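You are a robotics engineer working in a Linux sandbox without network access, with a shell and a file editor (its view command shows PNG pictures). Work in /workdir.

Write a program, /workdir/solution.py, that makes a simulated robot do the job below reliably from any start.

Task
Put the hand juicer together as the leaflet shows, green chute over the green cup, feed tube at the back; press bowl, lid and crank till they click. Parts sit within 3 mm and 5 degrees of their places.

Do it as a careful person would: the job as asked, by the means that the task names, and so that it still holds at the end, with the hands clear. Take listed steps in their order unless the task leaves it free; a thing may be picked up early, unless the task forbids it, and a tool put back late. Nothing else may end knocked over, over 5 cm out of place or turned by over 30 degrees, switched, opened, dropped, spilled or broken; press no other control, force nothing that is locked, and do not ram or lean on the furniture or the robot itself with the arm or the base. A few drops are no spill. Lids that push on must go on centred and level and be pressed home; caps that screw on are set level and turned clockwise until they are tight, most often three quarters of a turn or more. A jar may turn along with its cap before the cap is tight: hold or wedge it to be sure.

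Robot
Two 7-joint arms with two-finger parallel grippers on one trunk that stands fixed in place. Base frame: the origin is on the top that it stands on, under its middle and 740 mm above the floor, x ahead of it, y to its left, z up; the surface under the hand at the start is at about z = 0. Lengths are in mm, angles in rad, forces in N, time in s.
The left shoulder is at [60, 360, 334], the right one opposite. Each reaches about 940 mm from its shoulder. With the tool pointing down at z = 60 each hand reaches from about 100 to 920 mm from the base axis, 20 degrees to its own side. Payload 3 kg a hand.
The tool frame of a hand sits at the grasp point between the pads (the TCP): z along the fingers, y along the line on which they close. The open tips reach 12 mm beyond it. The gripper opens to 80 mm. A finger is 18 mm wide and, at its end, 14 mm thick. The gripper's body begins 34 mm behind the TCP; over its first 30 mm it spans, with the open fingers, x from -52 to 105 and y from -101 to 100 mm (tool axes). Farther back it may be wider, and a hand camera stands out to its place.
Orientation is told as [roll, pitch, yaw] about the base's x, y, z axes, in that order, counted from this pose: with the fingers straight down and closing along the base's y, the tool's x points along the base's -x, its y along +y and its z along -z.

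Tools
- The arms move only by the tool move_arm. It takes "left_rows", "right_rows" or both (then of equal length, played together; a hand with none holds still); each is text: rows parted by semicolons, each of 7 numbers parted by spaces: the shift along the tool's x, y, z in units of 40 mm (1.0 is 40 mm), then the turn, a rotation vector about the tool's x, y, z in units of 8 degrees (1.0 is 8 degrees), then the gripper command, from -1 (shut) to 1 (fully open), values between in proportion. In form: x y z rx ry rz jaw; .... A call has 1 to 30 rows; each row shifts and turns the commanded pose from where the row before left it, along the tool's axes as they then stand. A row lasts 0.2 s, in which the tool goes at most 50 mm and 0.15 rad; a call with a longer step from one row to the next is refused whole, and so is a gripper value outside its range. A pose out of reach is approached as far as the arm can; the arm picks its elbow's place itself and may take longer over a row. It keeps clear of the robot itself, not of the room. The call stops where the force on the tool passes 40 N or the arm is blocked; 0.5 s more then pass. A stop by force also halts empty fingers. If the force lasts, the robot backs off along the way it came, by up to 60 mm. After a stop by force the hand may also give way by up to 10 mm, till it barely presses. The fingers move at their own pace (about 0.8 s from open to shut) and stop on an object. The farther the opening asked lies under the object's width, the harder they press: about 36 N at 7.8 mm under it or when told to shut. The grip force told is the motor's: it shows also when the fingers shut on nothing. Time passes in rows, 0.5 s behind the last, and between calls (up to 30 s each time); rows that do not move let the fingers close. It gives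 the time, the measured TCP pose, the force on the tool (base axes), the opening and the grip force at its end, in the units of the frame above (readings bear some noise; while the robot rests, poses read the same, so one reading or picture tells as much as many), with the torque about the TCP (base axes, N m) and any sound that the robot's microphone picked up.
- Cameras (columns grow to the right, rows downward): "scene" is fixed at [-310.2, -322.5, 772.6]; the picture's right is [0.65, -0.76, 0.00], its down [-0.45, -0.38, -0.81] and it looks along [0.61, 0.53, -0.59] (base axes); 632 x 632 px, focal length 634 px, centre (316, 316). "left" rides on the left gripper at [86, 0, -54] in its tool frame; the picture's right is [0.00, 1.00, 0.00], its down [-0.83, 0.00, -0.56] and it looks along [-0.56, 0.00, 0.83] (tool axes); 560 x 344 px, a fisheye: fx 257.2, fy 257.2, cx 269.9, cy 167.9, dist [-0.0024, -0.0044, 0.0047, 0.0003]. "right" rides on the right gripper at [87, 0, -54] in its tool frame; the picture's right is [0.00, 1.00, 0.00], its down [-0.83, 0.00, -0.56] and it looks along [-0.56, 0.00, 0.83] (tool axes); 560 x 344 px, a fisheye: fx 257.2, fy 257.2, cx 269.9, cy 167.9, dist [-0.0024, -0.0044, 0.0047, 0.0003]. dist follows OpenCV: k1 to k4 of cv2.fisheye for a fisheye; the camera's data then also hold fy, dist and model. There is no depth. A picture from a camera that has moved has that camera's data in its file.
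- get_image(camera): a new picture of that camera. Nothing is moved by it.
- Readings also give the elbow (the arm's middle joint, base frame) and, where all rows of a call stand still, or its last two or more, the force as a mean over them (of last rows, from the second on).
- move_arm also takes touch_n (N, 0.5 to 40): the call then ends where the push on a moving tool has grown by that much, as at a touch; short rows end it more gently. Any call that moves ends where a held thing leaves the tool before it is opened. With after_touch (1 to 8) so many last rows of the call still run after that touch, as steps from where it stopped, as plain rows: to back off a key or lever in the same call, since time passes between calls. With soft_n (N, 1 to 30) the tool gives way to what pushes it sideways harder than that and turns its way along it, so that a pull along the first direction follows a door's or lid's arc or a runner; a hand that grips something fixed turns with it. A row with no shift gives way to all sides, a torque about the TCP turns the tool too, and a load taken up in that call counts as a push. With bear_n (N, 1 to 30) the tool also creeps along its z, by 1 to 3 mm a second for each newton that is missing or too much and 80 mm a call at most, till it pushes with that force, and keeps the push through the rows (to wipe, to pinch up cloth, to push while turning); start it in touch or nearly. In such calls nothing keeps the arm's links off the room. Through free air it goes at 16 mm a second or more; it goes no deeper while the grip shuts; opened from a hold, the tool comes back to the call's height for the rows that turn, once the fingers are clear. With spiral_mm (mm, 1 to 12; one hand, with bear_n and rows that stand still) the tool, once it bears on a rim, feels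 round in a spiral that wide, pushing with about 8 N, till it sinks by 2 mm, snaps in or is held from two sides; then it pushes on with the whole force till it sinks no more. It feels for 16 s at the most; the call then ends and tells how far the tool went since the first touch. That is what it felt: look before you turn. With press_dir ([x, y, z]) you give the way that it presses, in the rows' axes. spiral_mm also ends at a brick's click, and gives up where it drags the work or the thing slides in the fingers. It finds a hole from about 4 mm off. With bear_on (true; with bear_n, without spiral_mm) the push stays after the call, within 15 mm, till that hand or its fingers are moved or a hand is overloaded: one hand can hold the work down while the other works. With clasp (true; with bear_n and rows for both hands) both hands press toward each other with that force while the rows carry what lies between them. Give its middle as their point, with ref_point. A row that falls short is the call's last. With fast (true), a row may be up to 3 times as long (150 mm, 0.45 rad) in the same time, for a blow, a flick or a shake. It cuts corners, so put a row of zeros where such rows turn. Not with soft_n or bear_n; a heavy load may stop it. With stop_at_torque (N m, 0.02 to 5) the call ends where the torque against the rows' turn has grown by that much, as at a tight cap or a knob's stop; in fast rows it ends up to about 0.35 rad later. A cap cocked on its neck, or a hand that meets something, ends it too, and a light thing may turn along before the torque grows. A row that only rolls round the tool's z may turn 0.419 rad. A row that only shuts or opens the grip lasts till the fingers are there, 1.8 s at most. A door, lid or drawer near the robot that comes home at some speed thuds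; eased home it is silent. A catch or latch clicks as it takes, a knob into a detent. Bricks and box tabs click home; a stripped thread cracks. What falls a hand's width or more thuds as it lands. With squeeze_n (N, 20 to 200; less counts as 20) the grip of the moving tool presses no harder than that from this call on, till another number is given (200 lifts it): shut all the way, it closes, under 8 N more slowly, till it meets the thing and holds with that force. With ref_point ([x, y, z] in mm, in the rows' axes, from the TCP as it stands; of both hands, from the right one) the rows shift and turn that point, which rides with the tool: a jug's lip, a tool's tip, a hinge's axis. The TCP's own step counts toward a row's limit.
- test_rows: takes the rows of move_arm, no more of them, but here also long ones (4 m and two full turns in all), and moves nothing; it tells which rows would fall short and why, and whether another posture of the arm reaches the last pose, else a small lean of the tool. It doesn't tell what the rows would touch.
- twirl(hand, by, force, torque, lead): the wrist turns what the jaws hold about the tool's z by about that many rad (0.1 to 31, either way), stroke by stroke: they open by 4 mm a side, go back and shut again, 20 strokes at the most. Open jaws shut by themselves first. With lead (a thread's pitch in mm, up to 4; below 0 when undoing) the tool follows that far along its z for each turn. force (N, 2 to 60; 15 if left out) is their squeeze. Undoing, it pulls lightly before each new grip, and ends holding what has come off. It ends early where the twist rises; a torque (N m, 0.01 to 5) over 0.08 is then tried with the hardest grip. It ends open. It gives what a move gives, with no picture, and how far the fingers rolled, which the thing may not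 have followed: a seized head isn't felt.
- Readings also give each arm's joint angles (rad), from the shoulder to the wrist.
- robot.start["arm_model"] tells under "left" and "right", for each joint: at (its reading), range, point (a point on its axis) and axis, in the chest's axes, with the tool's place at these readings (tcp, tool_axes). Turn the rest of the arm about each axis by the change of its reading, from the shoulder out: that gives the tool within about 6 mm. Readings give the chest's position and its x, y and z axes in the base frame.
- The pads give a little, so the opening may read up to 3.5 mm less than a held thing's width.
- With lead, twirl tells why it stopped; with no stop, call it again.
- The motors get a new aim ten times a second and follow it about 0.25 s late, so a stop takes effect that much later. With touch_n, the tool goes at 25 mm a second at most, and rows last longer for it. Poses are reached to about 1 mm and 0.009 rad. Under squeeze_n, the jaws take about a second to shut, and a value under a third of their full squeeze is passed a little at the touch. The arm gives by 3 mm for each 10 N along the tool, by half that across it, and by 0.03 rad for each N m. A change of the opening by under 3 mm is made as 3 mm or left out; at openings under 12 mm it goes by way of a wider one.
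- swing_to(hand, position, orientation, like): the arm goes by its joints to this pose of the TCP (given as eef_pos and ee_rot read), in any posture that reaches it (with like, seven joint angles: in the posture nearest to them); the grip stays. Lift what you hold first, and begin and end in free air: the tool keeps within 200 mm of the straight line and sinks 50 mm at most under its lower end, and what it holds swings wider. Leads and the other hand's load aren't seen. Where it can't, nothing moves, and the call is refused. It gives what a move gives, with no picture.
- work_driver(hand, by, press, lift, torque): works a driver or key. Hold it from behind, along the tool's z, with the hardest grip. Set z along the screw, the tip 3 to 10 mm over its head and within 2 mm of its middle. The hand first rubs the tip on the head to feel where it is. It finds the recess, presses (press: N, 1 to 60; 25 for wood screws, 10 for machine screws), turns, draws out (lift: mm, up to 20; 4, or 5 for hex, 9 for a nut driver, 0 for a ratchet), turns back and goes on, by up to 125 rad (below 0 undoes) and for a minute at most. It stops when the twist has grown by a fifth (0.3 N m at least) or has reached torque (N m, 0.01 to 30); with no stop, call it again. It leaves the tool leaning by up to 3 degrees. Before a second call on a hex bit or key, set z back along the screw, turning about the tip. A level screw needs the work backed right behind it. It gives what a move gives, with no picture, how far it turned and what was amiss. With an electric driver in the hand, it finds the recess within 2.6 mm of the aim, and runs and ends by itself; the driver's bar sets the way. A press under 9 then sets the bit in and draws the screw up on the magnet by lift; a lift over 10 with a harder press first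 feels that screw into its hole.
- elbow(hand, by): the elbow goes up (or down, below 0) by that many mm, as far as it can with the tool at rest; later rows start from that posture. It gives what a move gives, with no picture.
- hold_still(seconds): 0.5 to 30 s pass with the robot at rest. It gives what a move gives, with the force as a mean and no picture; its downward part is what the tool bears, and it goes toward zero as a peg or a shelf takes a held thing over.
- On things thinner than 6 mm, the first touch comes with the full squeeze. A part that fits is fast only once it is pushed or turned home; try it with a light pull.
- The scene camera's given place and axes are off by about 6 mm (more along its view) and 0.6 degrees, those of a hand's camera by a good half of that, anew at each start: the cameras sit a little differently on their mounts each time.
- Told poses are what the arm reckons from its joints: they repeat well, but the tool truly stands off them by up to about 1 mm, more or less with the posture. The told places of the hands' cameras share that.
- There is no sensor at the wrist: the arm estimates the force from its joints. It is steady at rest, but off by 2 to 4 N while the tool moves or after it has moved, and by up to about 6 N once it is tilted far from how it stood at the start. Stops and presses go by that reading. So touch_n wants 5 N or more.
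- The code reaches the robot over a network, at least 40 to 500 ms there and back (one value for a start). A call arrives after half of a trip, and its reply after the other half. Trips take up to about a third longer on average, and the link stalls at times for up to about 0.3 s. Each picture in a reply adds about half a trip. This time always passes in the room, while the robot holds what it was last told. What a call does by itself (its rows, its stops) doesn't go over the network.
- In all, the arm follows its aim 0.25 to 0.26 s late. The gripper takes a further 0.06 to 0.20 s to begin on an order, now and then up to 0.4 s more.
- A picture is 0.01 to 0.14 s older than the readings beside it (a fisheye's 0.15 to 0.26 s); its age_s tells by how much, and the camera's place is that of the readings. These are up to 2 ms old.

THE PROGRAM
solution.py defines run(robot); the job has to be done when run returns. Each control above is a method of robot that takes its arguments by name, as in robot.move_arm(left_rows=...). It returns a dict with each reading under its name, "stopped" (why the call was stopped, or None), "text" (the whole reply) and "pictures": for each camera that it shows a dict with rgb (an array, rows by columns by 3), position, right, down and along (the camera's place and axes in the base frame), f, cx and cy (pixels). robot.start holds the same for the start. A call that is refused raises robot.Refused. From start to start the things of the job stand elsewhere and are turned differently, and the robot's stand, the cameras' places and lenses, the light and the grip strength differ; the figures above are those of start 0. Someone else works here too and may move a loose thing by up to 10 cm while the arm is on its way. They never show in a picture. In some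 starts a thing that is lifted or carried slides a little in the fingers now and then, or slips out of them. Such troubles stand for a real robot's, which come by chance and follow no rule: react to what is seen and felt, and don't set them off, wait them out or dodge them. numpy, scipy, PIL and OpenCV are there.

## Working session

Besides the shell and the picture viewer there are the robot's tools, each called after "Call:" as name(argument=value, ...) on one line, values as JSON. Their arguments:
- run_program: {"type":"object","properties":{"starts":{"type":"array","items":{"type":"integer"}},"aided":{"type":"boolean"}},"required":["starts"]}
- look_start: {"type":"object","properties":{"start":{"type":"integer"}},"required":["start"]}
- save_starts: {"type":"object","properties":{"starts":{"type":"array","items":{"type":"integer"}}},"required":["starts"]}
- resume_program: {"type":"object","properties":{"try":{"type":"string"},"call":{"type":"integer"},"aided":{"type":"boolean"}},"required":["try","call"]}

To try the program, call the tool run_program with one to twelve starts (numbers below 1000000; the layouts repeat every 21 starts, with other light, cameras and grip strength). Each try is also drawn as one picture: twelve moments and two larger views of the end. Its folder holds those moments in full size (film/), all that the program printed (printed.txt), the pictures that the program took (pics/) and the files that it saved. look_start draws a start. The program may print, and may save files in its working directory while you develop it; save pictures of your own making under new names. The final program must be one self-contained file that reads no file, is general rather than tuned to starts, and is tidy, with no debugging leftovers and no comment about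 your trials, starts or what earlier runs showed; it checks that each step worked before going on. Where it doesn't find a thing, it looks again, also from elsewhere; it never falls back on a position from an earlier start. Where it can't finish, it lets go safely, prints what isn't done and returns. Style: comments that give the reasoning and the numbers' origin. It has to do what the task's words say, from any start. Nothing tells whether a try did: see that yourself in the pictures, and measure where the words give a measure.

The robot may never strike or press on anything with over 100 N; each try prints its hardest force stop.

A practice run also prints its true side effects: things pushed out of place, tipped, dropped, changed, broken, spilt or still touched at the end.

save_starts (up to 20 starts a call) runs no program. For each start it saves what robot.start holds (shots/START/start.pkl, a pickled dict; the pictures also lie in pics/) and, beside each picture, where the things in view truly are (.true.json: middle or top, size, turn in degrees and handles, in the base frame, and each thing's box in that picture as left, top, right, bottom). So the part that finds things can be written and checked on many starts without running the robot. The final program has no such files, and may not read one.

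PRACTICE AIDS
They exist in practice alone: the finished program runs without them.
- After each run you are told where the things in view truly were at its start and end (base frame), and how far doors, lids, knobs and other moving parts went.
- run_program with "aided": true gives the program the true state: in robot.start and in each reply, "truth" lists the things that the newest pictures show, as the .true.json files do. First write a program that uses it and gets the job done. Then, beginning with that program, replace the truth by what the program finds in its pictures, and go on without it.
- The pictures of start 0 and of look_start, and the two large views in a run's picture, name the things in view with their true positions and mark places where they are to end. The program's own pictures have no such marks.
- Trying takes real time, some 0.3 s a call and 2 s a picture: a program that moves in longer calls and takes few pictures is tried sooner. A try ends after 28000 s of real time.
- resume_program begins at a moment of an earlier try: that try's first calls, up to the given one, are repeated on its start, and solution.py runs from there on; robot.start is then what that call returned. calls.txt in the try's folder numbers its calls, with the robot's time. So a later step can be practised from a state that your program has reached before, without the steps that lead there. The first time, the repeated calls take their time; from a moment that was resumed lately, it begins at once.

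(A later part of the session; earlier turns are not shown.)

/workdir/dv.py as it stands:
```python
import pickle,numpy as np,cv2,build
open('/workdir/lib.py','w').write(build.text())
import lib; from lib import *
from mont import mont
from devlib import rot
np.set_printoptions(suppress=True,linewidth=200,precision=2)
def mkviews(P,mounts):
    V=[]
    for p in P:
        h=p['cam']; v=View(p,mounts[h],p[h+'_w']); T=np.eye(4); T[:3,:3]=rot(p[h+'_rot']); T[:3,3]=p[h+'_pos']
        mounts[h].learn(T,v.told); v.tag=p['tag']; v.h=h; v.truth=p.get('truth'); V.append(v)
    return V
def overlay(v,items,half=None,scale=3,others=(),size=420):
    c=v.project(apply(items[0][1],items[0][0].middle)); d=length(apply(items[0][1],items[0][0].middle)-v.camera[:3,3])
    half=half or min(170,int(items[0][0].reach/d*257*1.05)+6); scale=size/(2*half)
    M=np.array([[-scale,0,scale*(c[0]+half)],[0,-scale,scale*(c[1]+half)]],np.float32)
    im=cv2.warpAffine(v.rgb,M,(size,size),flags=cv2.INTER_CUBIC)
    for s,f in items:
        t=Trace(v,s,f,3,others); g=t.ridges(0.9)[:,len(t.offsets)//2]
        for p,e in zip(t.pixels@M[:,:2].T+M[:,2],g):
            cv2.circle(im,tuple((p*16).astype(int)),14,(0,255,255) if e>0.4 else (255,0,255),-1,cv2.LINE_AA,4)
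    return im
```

```bash
cd /workdir; cat src/h_plan*; sed -n 1,230p src/i_job.py
```

```text
# ---------------------------------------------------------------------------------------------
# Grasps

FINGERTIPS = 12.0
# The fingers clear a part by half of this on each side as they come and go.
PLAY = 16.0
# The hand looks at a part from these heights above its grasp.
HIGH_LOOK, LOW_LOOK = 90.0, 40.0


@cache
def finger_points(opening):
    return Shape(*finger_boxes(opening)).cloud(4)


class Grip:
    """A way to hold a part: across width, at a point of its frame that may lie wall mm beside the given one.

    reach is how far the fingertips go past that point. yaws and pitches turn the tool within the part's
    frame, after the turn of roll about its x. gap is how far above its seat the part may be let go, and
    cost what speaks against this grip where another would do."""

    def __init__(self, width, point, reach=9.0, wall=0.0, gap=2.0, cost=0.0, roll=0.0,
                 yaws=spread(0, 2 * np.pi, 0.262)[1:], pitches=(0, 0.3, -0.3, 0.55, -0.55, 0.8, -0.8, 1.05, -1.05)):
        self.width, self.gap, self.cost = width, gap, cost
        self.opening = min(width + PLAY, FULLY_OPEN)
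        # The wide parts are thin-walled or of rubber, and get the lightest grip; the others get all of it.
        self.squeeze = 20 if width > 40 else 200
        families = [(pitch, side) for pitch in pitches for side in {wall, -wall}]
        # Where little room is left under the point, a leaning tool meets it with its pads' lowest corner.
        spots = [(-6 * np.clip(pitch / 0.45, -1, 1) * (reach < 5), 0, FINGERTIPS - reach) for pitch, _ in families]
        # In the tool's frame: the gripped point, with z along the gripped cylinder and y across the jaws.
        self.pivots = [pose(spot) @ inverse(tool_at((0, 0, 0), 0, pitch)) for (pitch, _), spot in zip(families, spots)]
        self.tools = np.array([[pose(point, (roll, 0, 0)) @ yawed(yaw) @ pose((0, side, 0)) @ inverse(pivot)
                                for yaw in yaws] for (_, side), pivot in zip(families, self.pivots)])

    def holds(self, width):
        """Whether the jaws have the part at this opening. The pads give by up to 3.5 mm."""
        return max(self.width - 5, 1) < width < self.width + 2.5


ACROSS, ALONG, ALL_ROUND = (0, np.pi), (np.pi / 2, -np.pi / 2), spread(-2.4, 2.4, 0.15)
# Held by its very rim, a cup leaves the hand more room above the column.
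CUP_GRIPS = [Grip(53.5, (0, 0, 44)), Grip(53.8, (0, 0, 48), reach=3.7, cost=1)]
GRIPS = {
    "stand": [Grip(22, (0, 0, 91), reach=6)],
    "clear cup": CUP_GRIPS,
    "green cup": CUP_GRIPS,
    "sieve": [Grip(57, (0, 0, 13.5), reach=3.7)],
    # The fingertips come down on the column, or on the strainer's rim, before these two are home.
    "ring": [Grip(47, (0, 0, 1.9), reach=3.7, gap=4.5)],
    "washer": [Grip(27.5, (0, 0, 2.2), reach=3.7, gap=8)],
    # These two are too wide for the jaws and are pinched by their walls.
    "bowl": [Grip(3.3, (0, 0, 38), wall=40.5)],
    "cage": [Grip(3.3, (0, 0, 48), reach=3.7, wall=36)],
    "strainer": [Grip(57.5, (0, 0, 58), reach=3.7)],
    "auger": [Grip(8, (0, 0, 85))],
    "lid": [Grip(37, (0, TUBE_OFFSET, 46))],
    "pusher": [Grip(36, (0, 0, 24.5), reach=3.7)],
    # By its knob: the hand's pitch about the crank's arm then sets a lying crank upright. The grips on
    # its hub and its arm serve to pull it into the open first.
    "crank": [Grip(22, (KNOB_REACH, 0, 49), reach=6.5, yaws=ALONG, pitches=ALL_ROUND),
              Grip(14.6, (0, 0, 10), reach=5.5, yaws=ALONG, pitches=ALL_ROUND),
              *[Grip(5.2, (38, 0, 26.6), reach=6.5, roll=roll, yaws=ACROSS) for roll in ALONG]],
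}
# Presses are planned like grasps: the fingertips come down on the bowl's rim, on the lid to both sides
# of its middle, and, shut, on the crank's hub.
PRESSES = {name: Grip(opening - PLAY, (0, 0, top + 3), reach=0, pitches=(0, 0.3, -0.3))
           for name, opening, top in (("bowl", 72, 46.3), ("lid", 50, 31.9), ("crank", 0, 30.9))}


def above_table(tools, opening):
    """Tool poses raised, by 5 mm at the most, till the fingertips clear the table."""
    lowest = apply(tools, lattice((-9, 9), np.array([-1, 1]) * (opening / 2 + 14), [FINGERTIPS]))[..., 2].min(-1)
    return shifted(tools, np.clip(1.2 - lowest, 0, 5)[..., None] * UP)


def kinship(tools, other):
    """From 1 for tool poses that are like another down to 0 for those some 60 mm or 0.8 rad off."""
    turns = length(rotvec((inverse(other) @ tools).reshape(-1, 4, 4))).reshape(tools.shape[:-2])
    return np.exp(-(length((tools - other)[..., :3, 3]) / 40) ** 2 - (turns / 0.5) ** 2)


def effort(room, maps, arm, tools, opening):
    """How awkward it is for an arm to come down to each of many poses."""
    flat = tools.reshape(-1, 4, 4)
    lean = tilt_of(flat @ FINGERS_DOWN)
    # The right arm waits ahead of its own foot, where the left one can't come close.
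    near_other = np.maximum(-60 - flat[:, 1, 3], 0) / 100 * (arm.side == "left")
    # A camera that looks out level can't judge how far off things are.
    low_camera = 8 * np.maximum(np.arccos(-flat[:, 2, :3] @ unit(np.array([-0.56, 0, 0.83]))) - 1.15, 0)
    costs = np.where(lean < 1.5, lean * (0.6 + lean) + near_other + low_camera, np.inf)
    usable = np.flatnonzero(np.isfinite(costs))
    for height in (HIGH_LOOK, 0):
        if not len(usable):
            return costs.reshape(tools.shape[:-2])
        angles, strain = arm.kinematics.solve(shifted(flat[usable], height * UP))
        costs[usable] += strain / 2
        usable, angles = usable[np.isfinite(strain)], angles[np.isfinite(strain)]
    costs[usable] += room.crowding(maps, apply(flat[usable], finger_points(opening)), arm.kinematics.hull(angles))
    for snag in arm.snags:
        costs += 3 * kinship(flat, snag)
    return costs.reshape(tools.shape[:-2])


class Spot:
    """A pose of a part, and how awkward each grasp is there for each arm: to take the part or, with
    leaving, to let it go. things stands in for the room's, if they will lie elsewhere by then."""

    def __init__(self, room, arms, name, frame, leaving=False, grips=None, things=None):
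        self.name, self.frame, self.leaving = name, frame, leaving
        self.is_seat = self.is_held = False
        heights, cloud = room.heights(name, things), apply(frame, room.clouds[name])
        self.maps = room.widened(heights if leaving else np.maximum(heights, room.tops(cloud)))
        # How high above its place the part has to start, to be clear of what it goes onto or into.
        self.entry = room.depth(self.maps[1], cloud)
        self.costs = {(arm, grip): effort(room, self.maps, arm, self.tools(grip), grip.opening)
                      for arm in arms for grip in grips or GRIPS[name]}

    @property
    def cost(self):
        return min(costs.min() for costs in self.costs.values())

    def tools(self, grip):
        return shifted(above_table(self.frame @ grip.tools, grip.opening), self.leaving * grip.gap * UP)

    def strike(self, arm, grip, pick):
        """Rules a grasp out, and puts its like off."""
        self.costs[arm, grip] += 0.7 * kinship(self.tools(grip), self.tools(grip)[pick])
        self.costs[arm, grip][pick] = np.inf


class Carry:
    """The best way to carry a part from one spot to another. A round part may be turned on its way."""

    def __init__(self, start, goal, busy_arm=None):
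        self.name, self.spots, self.cost = start.name, (start, goal), np.inf
        for arm, grip in (key for key in start.costs if key in goal.costs):
            # A change of arms takes time, so it has to be worth something.
            extra = grip.cost + 0.4 * (arm is not busy_arm)
            totals = start.costs[arm, grip][:, :, None] + goal.costs[arm, grip][:, None] + extra
            if self.name in CORES:
                totals = np.where(np.eye(totals.shape[1], dtype=bool), totals, np.inf)
            if totals.min() < self.cost:
                family, first, second = np.unravel_index(totals.argmin(), totals.shape)
                self.cost, self.arm, self.grip, self.picks = totals.min(), arm, grip, [(family, first), (family, second)]

    def holding(self):
        """The start as it is once the part has been taken: only this grasp is left."""
        spot = copy.copy(self.spots[0])
        costs = np.full(self.grip.tools.shape[:2], np.inf)
        costs[self.picks[0]] = 0
        spot.costs, spot.is_held = {(self.arm, self.grip): costs}, True
        return spot


# ---------------------------------------------------------------------------------------------
# The job

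# Where each arm waits, and from where it looks over the bench: bearing, radius, height and pitch.
# The right arm has a wall at its side, so it waits straight ahead.
PARKING = {"left": (1.9, 450, 460), "right": (-0.1, 400, 460)}
LOOKOUTS = {"left": [(0.85, 400, 320, 0.7), (0.15, 450, 320, 0.5), (-0.45, 450, 320, 0.6), (-1.0, 400, 320, 0.7)],
            "right": [(0.3, 380, 320, 0.95), (0.3, 460, 320, 0.5), (0.7, 620, 320, 0.45), (1.15, 620, 320, 0.6),
                      (0.95, 400, 320, 0.7)]}
BENCH = lattice(spread(-20, 660, 4), spread(-330, 770, 4), [0])
# Things that can't be mistaken come first, since the place of each one is barred to the rest.
SEARCH_ORDER = ["stand", "lid", "bowl", "cage", "strainer", "auger", "green cup", "pusher", "ring", "washer",
                "crank", "clear cup", "sieve"]
# True sightings have a merit of 0.2 and more from the lookouts.
LEAST_MERIT = 0.15
# From close by a part scores 0.5 and more, and another kit's ring of much the same size up to 0.43.
CLOSE_SCORE, CLOSE_MERIT = 0.46, 0.2
# A shape that is truly there scores 0.5 and more; clutter gives up to 0.35.
SURE_SCORE = 0.42
# Someone else may move a thing by up to 100 mm.
MOVED = 130.0
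# A carry that costs more than this is cramped or strained enough to be worth a regrasp.
AWKWARD = 6.0
# The force reading is off by up to 4 N on the move.
TOUCH = 6.0
# Where a part that doesn't go in is tried next. The tightest fit, the crank's, catches from 1.5 mm off.
FEELING = np.vstack([np.zeros((2, 3)), 2.2 * heading(np.arange(6) * np.pi / 3),
                     3.8 * heading((np.arange(6) + 0.5) * np.pi / 3)])
ATTEMPTS = 8


class Setback(Exception):
    """A step went wrong, and has to be planned anew."""


class Job:
    def __init__(self, robot):
        readings = dict(robot.start)
        self.arms = [Arm(robot, side, readings) for side in HANDS]
        self.room = Room([arm.kinematics.shoulder * (1, 1, 0) for arm in self.arms])
        self.things = self.room.things
        # The poses, in the stand's frame, of the parts that are on it.
        self.seated = {}
        # Things that aren't where they were last seen, and things that have been looked for in vain alarm.
        self.lost, self.trusted = set(), set()
        # Each name of a part with a place at which a close look didn't bear it out.
        self.refuted = []
        self.busy = None
        self.headroom = 12.0

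    # -- Getting about ----------------------------------------------------------------------------

    def route(self, arm, goal, load=None):
        """Poses that lead up and round to above a goal. load is a held part's name and pose in the hand."""
        carried = finger_points(arm.opening)
        if load:
            carried = np.vstack([carried, apply(load[1], self.room.clouds[load[0]][::4])])
        # Things may have been moved, so the hand stays above all loose parts, and widely above the juicer.
        tops = np.maximum(self.room.widened(self.room.heights(without=load and load[0]))[-1], TALLEST_PART) + self.headroom
        if "stand" in self.things:
            around = length(self.room.places - self.things["stand"][:3, 3]) < MOVED
            tops[around] = np.maximum(tops[around], tops[self.room.cells(self.things["stand"][:3, 3])])

        def rise(start, end):
            angles = arm.kinematics.between(start, end)
            points = [apply(arm.kinematics.chain(angles)[0], carried), arm.kinematics.hull(angles)]
            return self.room.depth(tops, np.hstack(points)).max()

        ends = [shifted(end, rise(end, end) * UP) for end in (arm.aim, goal)]
        way, hand = arm.kinematics.stages(*ends, 24), np.vstack([carried, BODY])
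        # The robot doesn't know what the hand holds, and would brush the other arm's foot with it.
        if self.room.gaps(apply(arm.kinematics.stages(*ends, 2), hand)).min() < 25:
            way, pushes = arm.kinematics.stages(*ends, 7), lattice(spread(0, 300, 15), [0], [0])
            for stage in way[1:-1]:
                stage[:3, 3] += pushes[np.argmax(self.room.gaps(apply(stage, hand) + pushes[:, None]).min(1) > 30)]
        # The swing's bulge would carry the hand toward the leaflets and the wall.
        way[:, 0, 3] = np.minimum(way[:, 0, 3], max(*way[[0, -1], 0, 3], 440))
        rises = np.pad([rise(start, end) for start, end in zip(way, way[1:])], 1)
        return shifted(way, np.maximum(rises[:-1], rises[1:])[:, None] * UP)

    def approach(self, arm, goal, load=None):
        """Goes up and round to above a goal. Returns whether it got there."""
        for index, stage in enumerate(self.route(arm, goal, load)):
            (arm.swing if index else arm.move)(stage)
            if arm.readings["stopped"] or length((arm.tool - stage)[:3, 3]) > 20:
                return False
        return True

    def travel(self, arm, goal, load=None):
        """Goes to a goal or, with a load, to above it."""
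        if self.approach(arm, goal, load) and (load or arm.move(goal)):
            return
        trouble = arm.readings["stopped"] or ""
        if "left the tool" in trouble:
            raise Setback(f"the {load[0]} has slipped out")
        # Whatever stopped the arm isn't on the map, so later ways lead higher.
        self.headroom += 30 * bool(trouble)
        arm.snags.append(goal)
        raise Setback(f"the {arm.side} arm didn't get to {np.round(goal[:3, 3])}")

    def use(self, arm):
        """Parks the other arm, so that this one has the bench to itself."""
        if self.busy not in (None, arm):
            self.travel(self.busy, self.busy.station(*PARKING[self.busy.side]))
        self.busy = arm

    # -- Finding the parts ------------------------------------------------------------------------

    def survey(self):
        """Pairs of views of the whole bench."""
        views = []
        for arm in self.arms:
            self.use(arm)
            arm.opening = FULLY_OPEN
            own = []
            for lookout in LOOKOUTS[arm.side]:
                # The pair is 56 mm apart, which gives depths to about 6 mm.
                self.travel(arm, arm.station(*lookout) @ pose((0, -28, 0)))
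                own.append(arm.look())
                arm.move(arm.aim @ pose((0, 56, 0)))
                own.append(arm.look())
            arm.mount.calibrate(own)
            views += own
        return views

    def look_at(self, point, height):
        """Two views of a point, from about that high above it and to both sides."""
        arm = min(self.arms, key=lambda arm: abs(arm.kinematics.distance(point) - 520) + 130 * (arm is not self.busy))
        self.use(arm)
        arm.opening = FULLY_OPEN
        bearing, distance = arm.kinematics.bearing(pose(point)), arm.kinematics.distance(point)
        # Where the hand can't stand back from the point, it tips its camera toward it instead.
        radius = np.clip(distance - 40, 380, 720)
        pitch = np.clip(0.3 + (radius + 40 - distance) / (height + 80), 0, 0.9)
        views = []
        for side in (-70, 70):
            self.approach(arm, arm.station(bearing + side / radius, radius, point[2] + height, pitch))
            views.append(arm.look())
        return views

    def middle(self, name):
        return apply(self.things[name], SHAPES[name].middle)

    def near(self, name, radius):
        return BENCH[length(BENCH[:, :2] - self.middle(name)[:2]) < radius]

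    def others(self, *names):
        return [(SHAPES[other], frame) for other, frame in self.things.items() if other not in {*names, *self.lost}]

    def find(self, name, views, places):
        """Looks for a thing at the places, and notes where it is. Returns whether it was found."""
        if name == "stand" and name in self.things:
            return self.locate_juicer(views, places)
        taken = self.room.footprint(self.things.keys() - {name, *self.lost}, 6)
        frames = list(candidates(views[::2] if len(views) > 8 else views, name, places[~taken[self.room.cells(places)]]))
        if name in self.things:
            frames.append(self.things[name])
        fits = [sighting(nearest, name, frame, others=self.others(name))
                for frame in frames if (nearest := showing(views, SHAPES[name], frame, 6))]
        for fit in fits:
            fit.merit *= 0.5 ** sum(other == name and length(place - fit.frame[:3, 3]) < 25 for other, place in self.refuted)
        fits = [fit for fit in fits if fit.merit > LEAST_MERIT]
        if fits:
            self.things[name] = max(fits, key=lambda fit: fit.merit * self.room.homeliness(fit.frame[:3, 3])).frame
        return bool(fits)

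    def locate_juicer(self, views, places, hiding=()):
        """Fits the stand with all that is on it: where it was, since it slides a little whenever a part is
        guided onto it, and failing that at the places. Returns whether it was found."""
        members = {"stand": np.eye(4)} | self.seated
        juicer = joined([(SHAPES[name], frame) for name, frame in members.items()])
        yaw = yaw_of(self.things["stand"])

        def fit_near(frame, doubt):
            # The stand looks much the same turned half round, but it won't have been turned so far.
            level = yawed(yaw + wrap(2 * (yaw_of(frame) - yaw)) / 2, frame[:3, 3] * (1, 1, 0))
            # Its height and tilt are left a little free, to take up the camera's errors.
            return Fit(views, juicer, level, [doubt, doubt, 0.7, 0.003, 0.003, doubt / 130], others=hiding)

        fit = fit_near(self.things["stand"], 2)
        if fit.score < SURE_SCORE + 0.08:
            fits = [fit, *(fit_near(frame, 6) for frame in [self.things["stand"], *candidates(views, "stand", places)])]
            fit = max(fits, key=lambda fit: fit.score * min(fit.shown / 0.4, 1))
        # A glimpse shows that it is still there, but is a poorer measure than the earlier pictures.
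        if fit.score > SURE_SCORE and fit.shown > 0.3:
            self.things.update({name: fit.frame @ frame for name, frame in members.items()})
        return fit.score > SURE_SCORE

    def begin(self):
        for arm in self.arms:
            # The hands start close to the back wall, where they have no room to turn.
            x, _, z = arm.aim[:3, 3]
            arm.move(shifted(arm.aim, (min(500 - x, 0), 0, 380 - z)))
        self.busy = self.arms[1]
        views = self.survey()
        for name in SEARCH_ORDER:
            self.find(name, views, BENCH) or self.comb(name)
            if name == "stand":
                self.room.learn_ground(views)
        self.room.learn_heights(views)

    def comb(self, name):
        """Looks for a thing all over the bench, from other places than the lookouts."""
        self.refuted.clear()
        for point in lattice((400, 200), (100, 350, -150, 600), [0]):
            if self.find(name, self.look_at(point, 260), BENCH[length(BENCH - point) < 300]):
                return
        raise Setback(f"the {name} can't be found")

    def recover(self):
        """Finds what is lost: from close by if that does, else from farther off."""
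        for name in sorted(self.lost, key=SEARCH_ORDER.index):
            last = self.middle(name)
            if not self.find(name, self.look_at(last * (1, 1, 0), 260), self.near(name, 1.3 * MOVED)):
                self.find(name, self.survey(), BENCH) or self.comb(name)
            self.lost.remove(name)
            if length(self.middle(name) - last) < 6:
                self.trusted.add(name)

    def confirm(self, name, views, doubt):
        """Makes sure that a thing lies where it is thought to, and refines that pose."""
        expected = self.middle(name)
        for doubt in (doubt, 2):
            fit = sighting(views, name, self.things[name], doubt, self.others(name))
            if fit.score > CLOSE_SCORE and fit.last_score > SURE_SCORE and fit.merit > CLOSE_MERIT:
                self.things[name] = fit.frame
                if length(self.middle(name) - expected) > 15:
                    raise Setback(f"the {name} has moved")
                return
            # It may have been moved between two pictures.
```

```bash
cd /workdir; sed -n 231,600p src/i_job.py
```

```text
            views = views[-1:]
            if not self.find(name, views, self.near(name, MOVED)):
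                break
            # From here it may show too poorly to tell, so it gets a look from straight above first.
            if length(self.middle(name) - expected) > 25:
                raise Setback(f"the {name} has moved")
        self.refuted.append((name, self.things[name][:3, 3]))
        self.lost.add(name)
        raise Setback(f"the {name} isn't where it was")

    def mind_neighbours(self, name, view):
        """Makes sure that the things round about are still there: else one may be in the hand's way."""
        for other in SEARCH_ORDER[1:]:
            if other in {name, *self.seated, *self.trusted} or length(self.middle(other) - view.tool[:3, 3]) > 280:
                continue
            if view.shows(apply(self.things[other], SHAPES[other].points[::8]), self.others(other)).mean() > 0.9:
                if sighting([view], other, self.things[other], 3, self.others(other)).merit < LEAST_MERIT:
                    self.lost.add(other)
                    raise Setback(f"the {other} isn't where it was")

    # -- Planning ---------------------------------------------------------------------------------

    def seat(self, name, things=None):
        """Where a part comes to rest on the juicer. things stands in for the room's, here and below."""
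        return (things or self.things)["stand"] @ pose(SEATS[name] + PROUD.get(name, 0) * UP)

    def by_then(self, name, things=None):
        """Where the things will be when a part's turn has come."""
        earlier = {other: self.seat(other, things) for other in itertools.takewhile(name.__ne__, SEATS)}
        return (things or self.things) | earlier

    def spot(self, name, frame, **options):
        return Spot(self.room, self.arms, name, frame, **options)

    def seat_spot(self, name, things=None):
        # The crank's other grips would leave a finger under its arm.
        spot = self.spot(name, self.seat(name, things), leaving=True, things=self.by_then(name, things),
                         grips=GRIPS[name][:1] if name == "crank" else None)
        spot.is_seat = True
        return spot

    def plan(self, start, goal):
        """The best carry that the robot agrees it can reach, or None."""
        for _ in range(60):
            carry = Carry(start, goal, self.busy)
            if carry.cost == np.inf:
                break
            self.use(carry.arm)
            for spot, pick in zip(carry.spots, carry.picks):
                tool = spot.tools(carry.grip)[pick]
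                way = carry.arm.kinematics.stages(carry.arm.aim, shifted(tool, HIGH_LOOK * UP), 8)
                way[:, 2, 3] = np.maximum(way[:, 2, 3], way[-1, 2, 3])
                if not (spot.is_held or carry.arm.reaches([*way, tool])):
                    spot.strike(carry.arm, carry.grip, pick)
                    break
            else:
                return carry
        return None

    def set_aside(self, name, limit=np.inf):
        """Moves a part into the open, to where it can be taken in a way that suits its seat, if both
        carries together cost less than limit. Returns whether it did."""
        start, seat = self.spot(name, self.things[name]), self.seat_spot(name)
        choices = []
        for place in self.room.open_places(name, 4) if start.cost + seat.cost < limit else ():
            for frame in restings(name, place):
                onward = Carry(self.spot(name, frame, things=self.by_then(name)), seat).cost
                if onward < limit:
                    stop = self.spot(name, frame, leaving=True)
                    choices.append((Carry(start, stop).cost + onward, stop))
            if any(cost < AWKWARD + 1 for cost, _ in choices):
                break
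        for cost, stop in sorted(choices, key=lambda choice: choice[0])[:4]:
            if cost < limit and (carry := self.plan(start, stop)):
                self.carry_out(carry)
                self.confirm(name, [carry.arm.look()], 4)
                return True
        return False

    def make_room(self):
        """Shifts the stand away from an arm's foot, if the hands can't get at the cups' places there.
        It stays within the 50 mm and 30 degrees by which a thing may end out of place."""
        def hardship(stand):
            return max(self.seat_spot(name, self.things | {"stand": stand}).cost for name in UNGUIDED)

        stand = self.things["stand"]
        if self.seated or hardship(stand) < AWKWARD:
            return
        nearest = min(self.arms, key=lambda arm: arm.kinematics.distance(stand[:3, 3]))
        tops = self.room.widened(self.room.heights(without="stand"))[1]
        goals = [shifted(stand @ yawed(turn), 42 * heading(nearest.kinematics.bearing(stand) + aside))
                 for turn in spread(-0.42, 0.42, 0.14) for aside in spread(-0.8, 0.8, 0.4)]
        goal = min([stand] + [goal for goal in goals if self.room.depth(tops, apply(goal, self.room.clouds["stand"])) < 1],
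                   key=hardship)
        if goal is not stand and (carry := self.plan(self.spot("stand", stand), self.spot("stand", goal, leaving=True))):
            arm, held = carry.arm, self.take(carry)
            tool = goal @ inverse(held)
            arm.move(shifted(arm.aim, 12 * UP), shifted(tool, 12 * UP), step=3)
            arm.move(shifted(tool, -3 * UP), step=2, touch_n=TOUCH)
            self.let_go(carry, held)
            self.confirm("stand", [arm.look()], 3)

    # -- Taking and putting -----------------------------------------------------------------------

    def take(self, carry):
        """Grips the part and returns its pose in the hand."""
        arm, name, grip, pick = carry.arm, carry.name, carry.grip, carry.picks[0]

        def grasp(height=0.0):
            return shifted(above_table(self.things[name] @ grip.tools[pick], grip.opening), height * UP)

        arm.opening = grip.opening
        self.travel(arm, grasp(HIGH_LOOK))
        views = []
        for height, lower, doubt in ((HIGH_LOOK, LOW_LOOK, 3), (LOW_LOOK, 0, 1.5)):
            views.append(arm.look())
            self.confirm(name, views, doubt)
            if height == HIGH_LOOK:
                self.mind_neighbours(name, views[0])
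            arm.move(grasp(height), grasp(lower), touch_n=TOUCH)
            miss = (arm.tool - grasp(lower))[:3, 3]
            if length(miss[:2]) > 4 or miss[2] > 2.2:
                arm.snags.append(grasp())
                raise Setback(f"the hand didn't get down to the {name}")
        arm.grip(0, squeeze_n=grip.squeeze)
        if not grip.holds(arm.width):
            arm.grip(grip.opening)
            arm.snags.append(grasp())
            raise Setback(f"the grip on the {name} failed")
        # The jaws have pulled the part into their middle.
        held = inverse(arm.tool) @ self.things[name]
        return shifted(held, (0, -apply(held, (grip.tools[pick] @ grip.pivots[pick[0]])[:3, 3])[1], 0))

    def in_hand(self, view, carry, held):
        """The held part's pose as a view shows it. The pads fix it but for sliding along them."""
        shape, pivot = SHAPES[carry.name], carry.grip.pivots[carry.picks[0][0]]
        # The jaws drag the bowl and the lid round a little as they shut. A round part's turn can't be told.
        turns = {"bowl": (0.03, 0.05), "lid": (0.03, 0.05), "crank": (0.01, 0.05)}.get(carry.name, (0.004, 0.004))
        firm, slid = (Fit([view], shape, held, sigmas, pivot, carried=True)
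                      for sigmas in ([0.7, 0.3, 0.6, 0.002, 0.01, turns[0]], [4, 0.3, 4, 0.002, 0.12, turns[1]]))
        held = slid.frame if slid.score > firm.score + 0.08 else firm.frame
        view.load = [(shape, view.tool @ held)]
        return held

    def let_go(self, carry, held):
        self.things[carry.name] = carry.arm.tool @ held
        carry.arm.grip(carry.grip.opening)
        carry.arm.move(shifted(carry.arm.aim, 70 * UP))

    def sight_goal(self, carry, held):
        """Looks at the held part and at where it is to go. Returns its pose in the hand."""
        arm, name = carry.arm, carry.name
        for rise in (130, 0):
            view = arm.look()
            if not carry.grip.holds(arm.width):
                raise Setback(f"the {name} has slipped out")
            held = self.in_hand(view, carry, held)
            if not carry.spots[1].is_seat or self.locate_juicer([view], self.near("stand", MOVED)):
                return held
            arm.move(shifted(arm.aim, rise * UP))
        self.lost.add("stand")
        raise Setback("the stand isn't where it was")

    def put(self, carry, held):
        """Lowers the held part to the carry's goal, and lets go once it is down."""
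        arm, name, grip, spot = carry.arm, carry.name, carry.grip, carry.spots[1]
        spin = 0 if name in CORES else yaw_of(inverse(spot.frame) @ spot.tools(grip)[carry.picks[1]] @ held)

        def tool(height, aside=0.0):
            goal = (self.seat(name) if spot.is_seat else spot.frame) @ yawed(spin)
            return above_table(shifted(goal @ inverse(held), height * UP + aside), arm.width)

        def left_to_go():
            return (arm.tool - tool(0))[2, 3]

        self.travel(arm, tool(spot.entry + 12), (name, held))
        held = self.sight_goal(carry, held)
        if spot.is_seat and length((self.seat(name) - spot.frame)[:3, 3]) > 10:
            if not (onward := self.plan(carry.holding(), self.seat_spot(name))):
                raise Setback("the stand has moved")
            return self.put(onward, held)
        for tried, aside in enumerate(FEELING if spot.is_seat else FEELING[:1]):
            # The camera's errors cancel best where the part is close to its seat.
            if tried or left_to_go() > spot.entry + 35:
                arm.move(shifted(arm.aim, (spot.entry + 12 - left_to_go()) * UP) if tried else tool(spot.entry + 12))
                held = self.sight_goal(carry, held)
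            # A stop takes 0.25 s, so the stretch where the part may meet a rim is gone at 10 mm a second.
            low = max(spot.entry - 8, -1.5)
            arm.move(tool(spot.entry + 8, aside))
            if arm.move(tool(low, aside), step=2, touch_n=TOUCH) and low > -1.5:
                arm.move(tool(-1.5, aside), touch_n=TOUCH)
            if left_to_go() < grip.gap + 1:
                return self.let_go(carry, held)
        arm.snags.append(tool(0))
        raise Setback(f"the {name} doesn't go down into its place")

    def put_down(self, carry, held):
        """Frees the hand after a failed carry: the part goes back, or else to an open place."""
        arm, name = carry.arm, carry.name
        frames = [self.things[name], *(frame for place in self.room.open_places(name, 3) for frame in restings(name, place))]
        for frame in frames:
            arm.grip(0)
            if not carry.grip.holds(arm.width):
                break
            spot = self.spot(name, frame, leaving=True)
            if (spot.entry < 12 or frame is frames[0]) and (back := self.plan(carry.holding(), spot)):
                with contextlib.suppress(Setback):
                    return self.put(back, held)
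        else:
            arm.move(shifted(arm.aim, -arm.aim[2, 3] * UP), touch_n=TOUCH)
        self.let_go(carry, held)
        self.lost.add(name)

    def carry_out(self, carry):
        held = self.take(carry)
        try:
            self.put(carry, held)
        except Setback:
            self.put_down(carry, held)
            raise

    def sits(self, name, views):
        """Whether pictures show a part in its place on the juicer."""
        shape = SHAPES[name]
        if not self.locate_juicer(views, self.near("stand", MOVED), [(shape, self.things[name])]):
            return False
        seat, turn = self.seat(name), 0.05 if name in CORES else 1e-4
        # A guided part can hardly be off to the side, but it may be stuck too high.
        doubts = [3, 3, 0.7, 0.005, 0.005, turn] if name in UNGUIDED else [0.8, 0.8, 4, 0.02, 0.02, turn]
        fit = Fit(views, shape, seat, doubts, others=self.others(name))
        if fit.score < SURE_SCORE:
            return False
        self.things[name] = fit.frame
        miss = inverse(seat) @ fit.frame
        if length(miss[:2, 3]) > 2.2 or abs(miss[2, 3]) > 3 or length(rotvec(miss)) > 0.06:
            return False
        aside = miss[:3, 3] * (1, 1, 0) * (name in UNGUIDED)
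        self.seated[name] = yawed(yaw_of(miss), SEATS[name] + aside + PROUD.get(name, 0) * UP)
        return True

    def press(self, name):
        """Pushes a part down with the fingertips till it clicks."""
        push = PRESSES[name]
        spot = self.spot(name, self.things[name], grips=[push])
        if not (carry := self.plan(spot, spot)):
            raise Setback(f"there is no way to press the {name}")
        arm, pick = carry.arm, carry.picks[0]
        arm.opening = push.opening
        self.travel(arm, shifted(spot.tools(push)[pick], 25 * UP))
        if not self.locate_juicer([arm.look()], self.near("stand", MOVED)):
            self.lost.add("stand")
        if self.lost or length((self.things[name] - spot.frame)[:3, 3]) > 10:
            raise Setback("the stand isn't where it was")
        tool = self.things[name] @ push.tools[pick]
        # These clips take about 20 N. At 3 mm for each 10 N, the arm's give is part of the way.
        for force in (26, 36):
            arm.move(shifted(tool, 6 * UP))
            arm.move(shifted(tool, -20 * UP), touch_n=force, step=1.5)
            arm.move(shifted(tool, 8 * UP))
            if any(arm.clicked for arm in self.arms):
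                self.seated[name][2, 3] = SEATS[name][2]
                return
        raise Setback(f"the {name} doesn't click")

    # -- The leaflet's steps ----------------------------------------------------------------------

    def clear_the_way(self):
        """Moves into the open what would be hard to take once the juicer has grown beside it."""
        self.make_room()
        for name in reversed(SEATS):
            direct = Carry(self.spot(name, self.things[name], things=self.by_then(name)), self.seat_spot(name)).cost
            if direct > AWKWARD:
                self.set_aside(name, direct - 1)

    def bring(self, name):
        """Gets a part to its seat, or at least one move nearer to it."""
        start, seat = self.spot(name, self.things[name]), self.seat_spot(name)
        if carry := self.plan(start, seat):
            for arm in self.arms:
                arm.clicked = False
            self.carry_out(carry)
            if not (self.sits(name, [carry.arm.look()]) or self.sits(name, self.look_at(self.middle(name), 130))):
                raise Setback(f"the {name} doesn't sit in its place")
            return
        if seat.cost == np.inf:
            self.make_room()
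        # Either the part needs another grasp, or loose neighbours are in the way.
        if not (self.set_aside(name) or any(map(self.set_aside, self.hindrances(name)))):
            raise Setback(f"there is no way to take the {name}")

    def hindrances(self, name):
        """The fewest loose parts without which a hand could get at both a part and its seat."""
        ends = np.array([self.middle(name), self.seat(name)[:3, 3]])
        loose = sorted(SEATS.keys() - {name, *self.seated}, key=lambda other: length(self.middle(other) - ends).min())
        for group in itertools.chain(*(itertools.combinations(loose[:4], count) for count in (1, 2, 4))):
            rest = {other: frame for other, frame in self.things.items() if other not in group}
            spots = self.spot(name, self.things[name], things=rest), self.seat_spot(name, rest)
            if Carry(*spots).cost < np.inf or self.spot(name, self.things[name]).cost == np.inf > spots[0].cost:
                return group
        return ()

    def assemble(self, name):
        for _ in range(3):
            if name not in self.seated:
                self.bring(name)
        if name not in self.seated:
            raise Setback(f"the {name} can't be brought to its place")
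        if name in PRESSES:
            self.press(name)

    def persist(self, step, *arguments):
        for _ in range(ATTEMPTS):
            try:
                self.recover()
                return step(*arguments)
            except Setback as setback:
                print(f"Trying again, as {setback}.")
                last = setback
        raise last

    def work(self):
        for name in SEATS:
            if name not in self.seated:
                self.persist(self.assemble, name)

    def finish(self):
        with contextlib.suppress(Setback):
            self.travel(self.busy, self.busy.station(*PARKING[self.busy.side]))


def run(robot):
    job = Job(robot)
    try:
        job.begin()
        job.persist(job.clear_the_way)
        job.work()
    except Setback as setback:
        print(f"Not done: {setback}.")
    job.finish()
```

```bash
cd /workdir; cat tmp/st.py; cat tmp/l4.py; cat sm.py; cat ov.py; cat tmp/wrapper.py
```

```text
import sys,os; sys.path.insert(0,'/workdir')
os.chdir('/workdir/tmp')
from devjob import *
def state(r,tag):
    import ov
    job,n,truth=pickle.load(open(ov.rundir(r)+'/state_%s.pkl'%tag,'rb')); job.room.places=Room([]).places
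    patch(job); return job,truth
def showmap(job,fn='/workdir/tmp/o.png',k=1.3):
    h=job.room.heights(); im=cv2.applyColorMap(np.uint8(np.clip(h*1.0+ (h>0)*40,0,255)),cv2.COLORMAP_JET); im[h==0]=(60,60,60); im[(h==0)&job.room.bare]=(130,130,130)
    im=cv2.resize(im[::-1,::-1],None,fx=k,fy=k,interpolation=cv2.INTER_NEAREST); cv2.imwrite(fn,im)
from st import *
def why(job,s,grip):
    room=job.room
    for arm in job.arms:
        T=s.tools(grip); flat=T.reshape(-1,4,4); lean=tilt_of(flat@FINGERS_DOWN)
        _,sh=arm.kinematics.solve(shifted(flat,HIGH_LOOK*UP)); q,sl=arm.kinematics.solve(flat)
        body=arm.kinematics.hull(q); fp=apply(flat,finger_points(grip.opening))
        fb=(fp[...,2]<s.maps[0][room.cells(fp)]).any(1); bb=(body[...,2]<s.maps[1][room.cells(body)]+3); nb=len(BODY)
        code=[('-' if lean[i]>1.5 else 'k' if not np.isfinite(sl[i]+sh[i]) else 'f'*int(fb[i])+'h'*int(bb[i,:nb].any())+'a'*int(bb[i,nb:].any())) or '%.0f'%min(s.costs[arm,grip].ravel()[i],99) for i in range(len(flat))]
        print(arm.side)
        c=np.array(code).reshape(T.shape[:2])
        for r in (c.T if c.shape[1]<4 else c): print(' '.join('%3s'%c for c in r))
if __name__=='__main__':
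    job,truth=state('26:52','crank'); print(job.things['crank'].round(2))
    why(job,job.spot('crank',job.things['crank']),GRIPS['crank'][0]); why(job,job.seat_spot('crank'),GRIPS['crank'][0]); showmap(job)
    print(job.room.open_places('crank',4))
"""sm.py run... : compact summary of log.txt"""
import sys,re,glob
for d in [d for r in sys.argv[1:] for d in sorted(glob.glob('/workdir/runs/%03d_start%s'%(int(r.split(':')[0]),(r+':*').split(':')[1])))]:
    out=[]; cur=d[14:]+':'; hand=[]
    for l in open(d+'/log.txt'):
        l=l.strip(); w=l.split()
        if not l: continue
        if l.startswith('=='): out.append(cur); m=re.match(r'== (.*) call (\d+)',l); cur='%s#%s'%(m[1][:7],m[2])
        elif l.startswith('found'):
            e=[abs(float(x)) for x in l.split('err')[1].split()[:2]] if 'err' in l else [0]
            if max(e)>4: cur+=' '+l
        elif l.startswith('plan'):
            m=re.match(r'plan (.*) (left|right) grip (\w+) cost (\S+) lean (\S+) (\S+) to (.*)',l)
            if m[3]!='press': cur+=' %s%s%s %.1f/%.1f'%('' if cur.startswith(m[1][:7]) else '['+m[1]+' to '+m[7]+']',m[2][0].upper(),m[3].strip('0'),float(m[5]),float(m[6]))
        elif l.startswith('sight'):
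            m=float(l.split('merit')[1].split()[0])
            if m<0.36: cur+=' m%s%.2f(v%s)'%(w[2][:4] if 'neigh' in l else '',m,re.search(r'(\d+)\]',l)[1])
        elif l.startswith('fit in_hand'):
            hand.append((float(w[4]),l.split('step')[1].strip(),w[2]))
            if len(hand)==2:
                if hand[1][0]>hand[0][0]+0.08: cur+=' SLID%s(%.2f>%.2f %s)'%(hand[1][2],hand[0][0],hand[1][0],hand[1][1])
                elif hand[0][0]<0.45: cur+=' hand%s%.2f'%(hand[0][2],hand[0][0])
                hand=[]
        elif l.startswith('fit'):
            s=float(l.split('score')[1].split()[0])
            if s<0.5 or (w[1]=='calibrate' and s<0.8): cur+=' %s%s%.2f'%(w[1][:6],w[2],s)
        elif l.startswith('TRUE'):
            v=[float(x.lstrip('y')) for x in l.split('stand')[0].split()[2:]]
            if max(map(abs,v[:2]))>1.6 or (len(v)>3 and abs(v[3])>1.5): cur+=' MISS%s'%v
        elif l.startswith('!!'): cur+=' !!'+l[3:]
        elif l.startswith('#'):
            if 'test:' in l: cur+=' t'
            elif 'spiral' in l: cur+=' spiral'+w[0]
            elif 'snap' in l: cur+=' snap'
            elif 'TOUCH' not in l and ('stopped' in l or not l.endswith('  []')): cur+=' <%s %s>'%(w[0],l.split(' w ')[1][:140])
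        elif l.startswith('held'): pass
        elif l.startswith('refind'): cur+=' {'+l+'}'
        else: cur+=' {'+l[:110]+'}'
    print(' | '.join(out+[cur]))
"""ov.py run ids [names] : overlay of the things as known at the NEXT view"""
import sys,pickle,glob,os
sys.path.insert(0,'/workdir')
from lib import *
from mont import mont
def rundir(r): return glob.glob('/workdir/runs/%03d_start%s'%(int(str(r).split(':')[0]),(str(r)+':*').split(':')[1]))[0]
def view(r,i):
    d=pickle.load(open(rundir(r)+'/v%03d.pkl'%i,'rb')); m=Mount(); m.fix=d['fix']; m.told=d['told']
    v=View(d['picture'],m,d['width']); v.id=i; v.things=d['things']; v.truth=d['truth']; v.side=d['side']; return v
def draw(v,items,k=1.5,every=3):
    im=cv2.resize(v.rgb,None,fx=k,fy=k,interpolation=cv2.INTER_CUBIC)
    for s,f in items:
        for q in Trace(v,s,f,1,[o for o in items if o[1] is not f]).pixels[::every]: cv2.circle(im,tuple(((q+0.5)*k).astype(int)),0,(255,0,0))
    return im
if __name__=='__main__':
    r=sys.argv[1]; ids=list(map(int,sys.argv[2].split(','))); k=float(sys.argv[3]) if len(sys.argv)>3 else 1.2; ims=[]
    for i in ids:
        v=view(r,i); th=view(r,i+1).things if os.path.exists(rundir(r)+'/v%03d.pkl'%(i+1)) else v.things
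        ims.append(draw(v,[(SHAPES[n],f) for n,f in th.items()],k))
    mont(ims,2 if k>1 else 3,'/workdir/tmp/o.png',1,labels=list(map(str,ids)))
import sys; sys.path.insert(0,'/workdir')
import devjob
def run(robot): devjob.run(robot)
```

```bash
cd /workdir; ls runs; grep -n -i -B3 -A3 "left the tool" runs/02*/log.txt | cut -c1-260 | head -60; cat data.py | head -40
```

```text
003_start5
004_start3
005_start5
006_start5
007_start5
008_start11
009_start11
010_start11
011_start11
012_start0
012_start6
013_start1
013_start10
013_start12
013_start13
013_start14
013_start17
013_start2
013_start3
013_start4
013_start9
014_start2
015_start5
016_start5
017_start5
018_start5
019_start0
019_start6
019_start9
020_start6
021_start9
022_start6
023_start6
024_start27
024_start43
025_start43
026_start44
026_start45
026_start52
026_start64
runs/021_start9/log.txt-112-  refind sieve [39, 40] True 307 715 0 tilt 0.0 err 164.4 966.0 0.0
runs/021_start9/log.txt-113-      #167 t327 l {'touch_n': 6.0} pos 305.6 719.1 24.1 F -0.2 2.0 1.4 w 72.9 stopped in row 2 (left hand): TOUCH  []
runs/021_start9/log.txt-114-      #168 t329 l {'squeeze_n': 20} pos 305.9 719.6 24.5 F 1.5 4.4 -0.4 w 59.1   []
runs/021_start9/log.txt:115:      #169 t331 l {} pos 304.8 718.3 89.2 F -1.1 3.3 -1.5 w 36.2 stopped in row 2 (left hand): the held thing left the tool  []
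runs/021_start9/log.txt-116-  !! the left arm didn't get to [318. 152. 100.]
runs/021_start9/log.txt-117-  refind sieve [41, 42] True 293 737 -0 tilt 0.0 err 149.6 988.5 -0.2
runs/021_start9/log.txt-118-== sieve call 178 t345 real 319
--
runs/026_start44/log.txt-21-    sight confirm crank [18, 19] merit 0.39 score 0.53 at 205.6 43.2 7.8 step 0.8 0.3 0.4 err 0.6 0.9 0.6
runs/026_start44/log.txt-22-      #95 t116 r {'touch_n': 6.0} pos 216.7 42.5 15.9 F -2.0 -0.1 1.6 w 31.1   []
runs/026_start44/log.txt-23-      #96 t118 r {'squeeze_n': 200} pos 216.4 42.6 16.0 F -1.6 0.1 0.3 w 14.5   []
runs/026_start44/log.txt:24:      #97 t119 r {} pos 217.5 42.4 142.4 F -1.9 -0.8 0.7 w 0.0 stopped in row 3 (right hand): the held thing left the tool  []
runs/026_start44/log.txt-25-  !! the crank has slipped out
runs/026_start44/log.txt-26-  refind crank [20, 21] True 94 -5 8 tilt 1.6 err 1.0 -1.2 0.5
runs/026_start44/log.txt-27-== clear call 108 t129 real 279
--
runs/026_start64/log.txt-40-    sight confirm green cup [23, 24] merit 0.43 score 0.86 at 307.9 -176.5 -0.2 step -0.1 -0.0 0.1 err 0.9 0.5 -0.3
runs/026_start64/log.txt-41-      #118 t143 r {'touch_n': 6.0} pos 308.3 -175.6 46.7 F 0.2 -1.2 1.0 w 69.4   []
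runs/026_start64/log.txt-42-      #119 t144 r {'squeeze_n': 20} pos 308.3 -175.7 46.7 F 0.2 -1.1 1.1 w 52.3   []
runs/026_start64/log.txt:43:      #121 t148 swing r 360 123 175 dq 0.03 w 36.5 stopped (right hand): the held thing left the tool; the commanded pose is now the measured one thud swung
runs/026_start64/log.txt-44-  !! the green cup has slipped out
runs/026_start64/log.txt-45-  refind green cup [25, 26] True 279 234 -0 tilt 0.0 err 0.6 -2.5 -0.2
runs/026_start64/log.txt-46-== green cup call 132 t157 real 327
from dv import *
def load(r): return pickle.load(open('/workdir/runs/%s/pics.pkl'%r,'rb'))
def calib(M,V,h,fx):
    m=M[h]; m.fix=pose(fx[:3],fx[3:])
    Q=[v for v in V if v.h==h and v.width>79] or [v for v in V if v.h==h and 71<v.width<73]
    mg=View({**Q[0].picture,'rgb':np.max([v.rgb for v in Q],0)},m,0); mg.hand=[]
    half=np.mean([v.width for v in Q])/2
    pads=Wire(*[[(x,s*(half+y),z) for x,y,z in PAD_CORNERS] for s in(-1,1)])
    f=Fit([mg],pads,np.eye(4),[3,3,4,1e-4,1e-4,1e-4],m.told@m.fix,carried=True)
    m.fix=inverse(m.told)@inverse(f.frame)@m.told@m.fix
def set11():
    M={h:Mount() for h in HANDS}; V=mkviews(load('008_start11')+load('009_start11')+load('010_start11'),M)
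    calib(M,V,'right',[1.6,-6.3,-2.8,-0.002,-0.0002,0.0072]); calib(M,V,'left',[3.5,-1.9,-3.9,0.0013,0.0061,-0.0012]); return V
def set5():
    M={h:Mount() for h in HANDS}; V=mkviews(load('007_start5'),M); V6=mkviews(load('006_start5'),M)
    calib(M,V+V6,'right',[3.4,3.8,-3.7,-0.002,0.0062,-0.0026]); M['left'].calibrate([v for v in V+V6 if v.h=='left' and 23<v.width<25][:2]); return V,V6
def tags(V,*t): return [v for v in V if v.tag in t]
def an(V,n): return tags(V,n+' above',n+' near')
import glob,os
NAMES={'juicer stand':'stand','clear juice cup':'clear cup','green pulp cup':'green cup','pip sieve':'sieve','orange sealing ring':'ring','juicing bowl':'bowl','green wiper cage':'cage','steel strainer':'strainer','brown auger':'auger','white thrust washer':'washer','juicer lid':'lid','green pusher':'pusher','crank':'crank'}
def surveys(): return sorted([os.path.basename(os.path.dirname(p)) for p in glob.glob('/workdir/runs/01[23]_*/pics.pkl')],key=lambda r:int(r.split('start')[1]))
def survey(r):
    M={h:Mount() for h in HANDS}; V=mkviews(load(r),M)
    for h in HANDS:
        if not M[h].calibrate([v for v in V if v.h==h]): print('NO CALIB',r,h)
    T={}
    for t in V[0].truth:
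        if t['name'] in NAMES:
            n=NAMES[t['name']]; s=SHAPES[n]; f=yawed(np.radians(t['yaw']),t['centre'])
            T[n]=shifted(f,-f[:3,:3]@(s.middle if n in('bowl','crank') else s.middle*(0,0,1)))
            T[n+'_raw']=t
    return V,T
```

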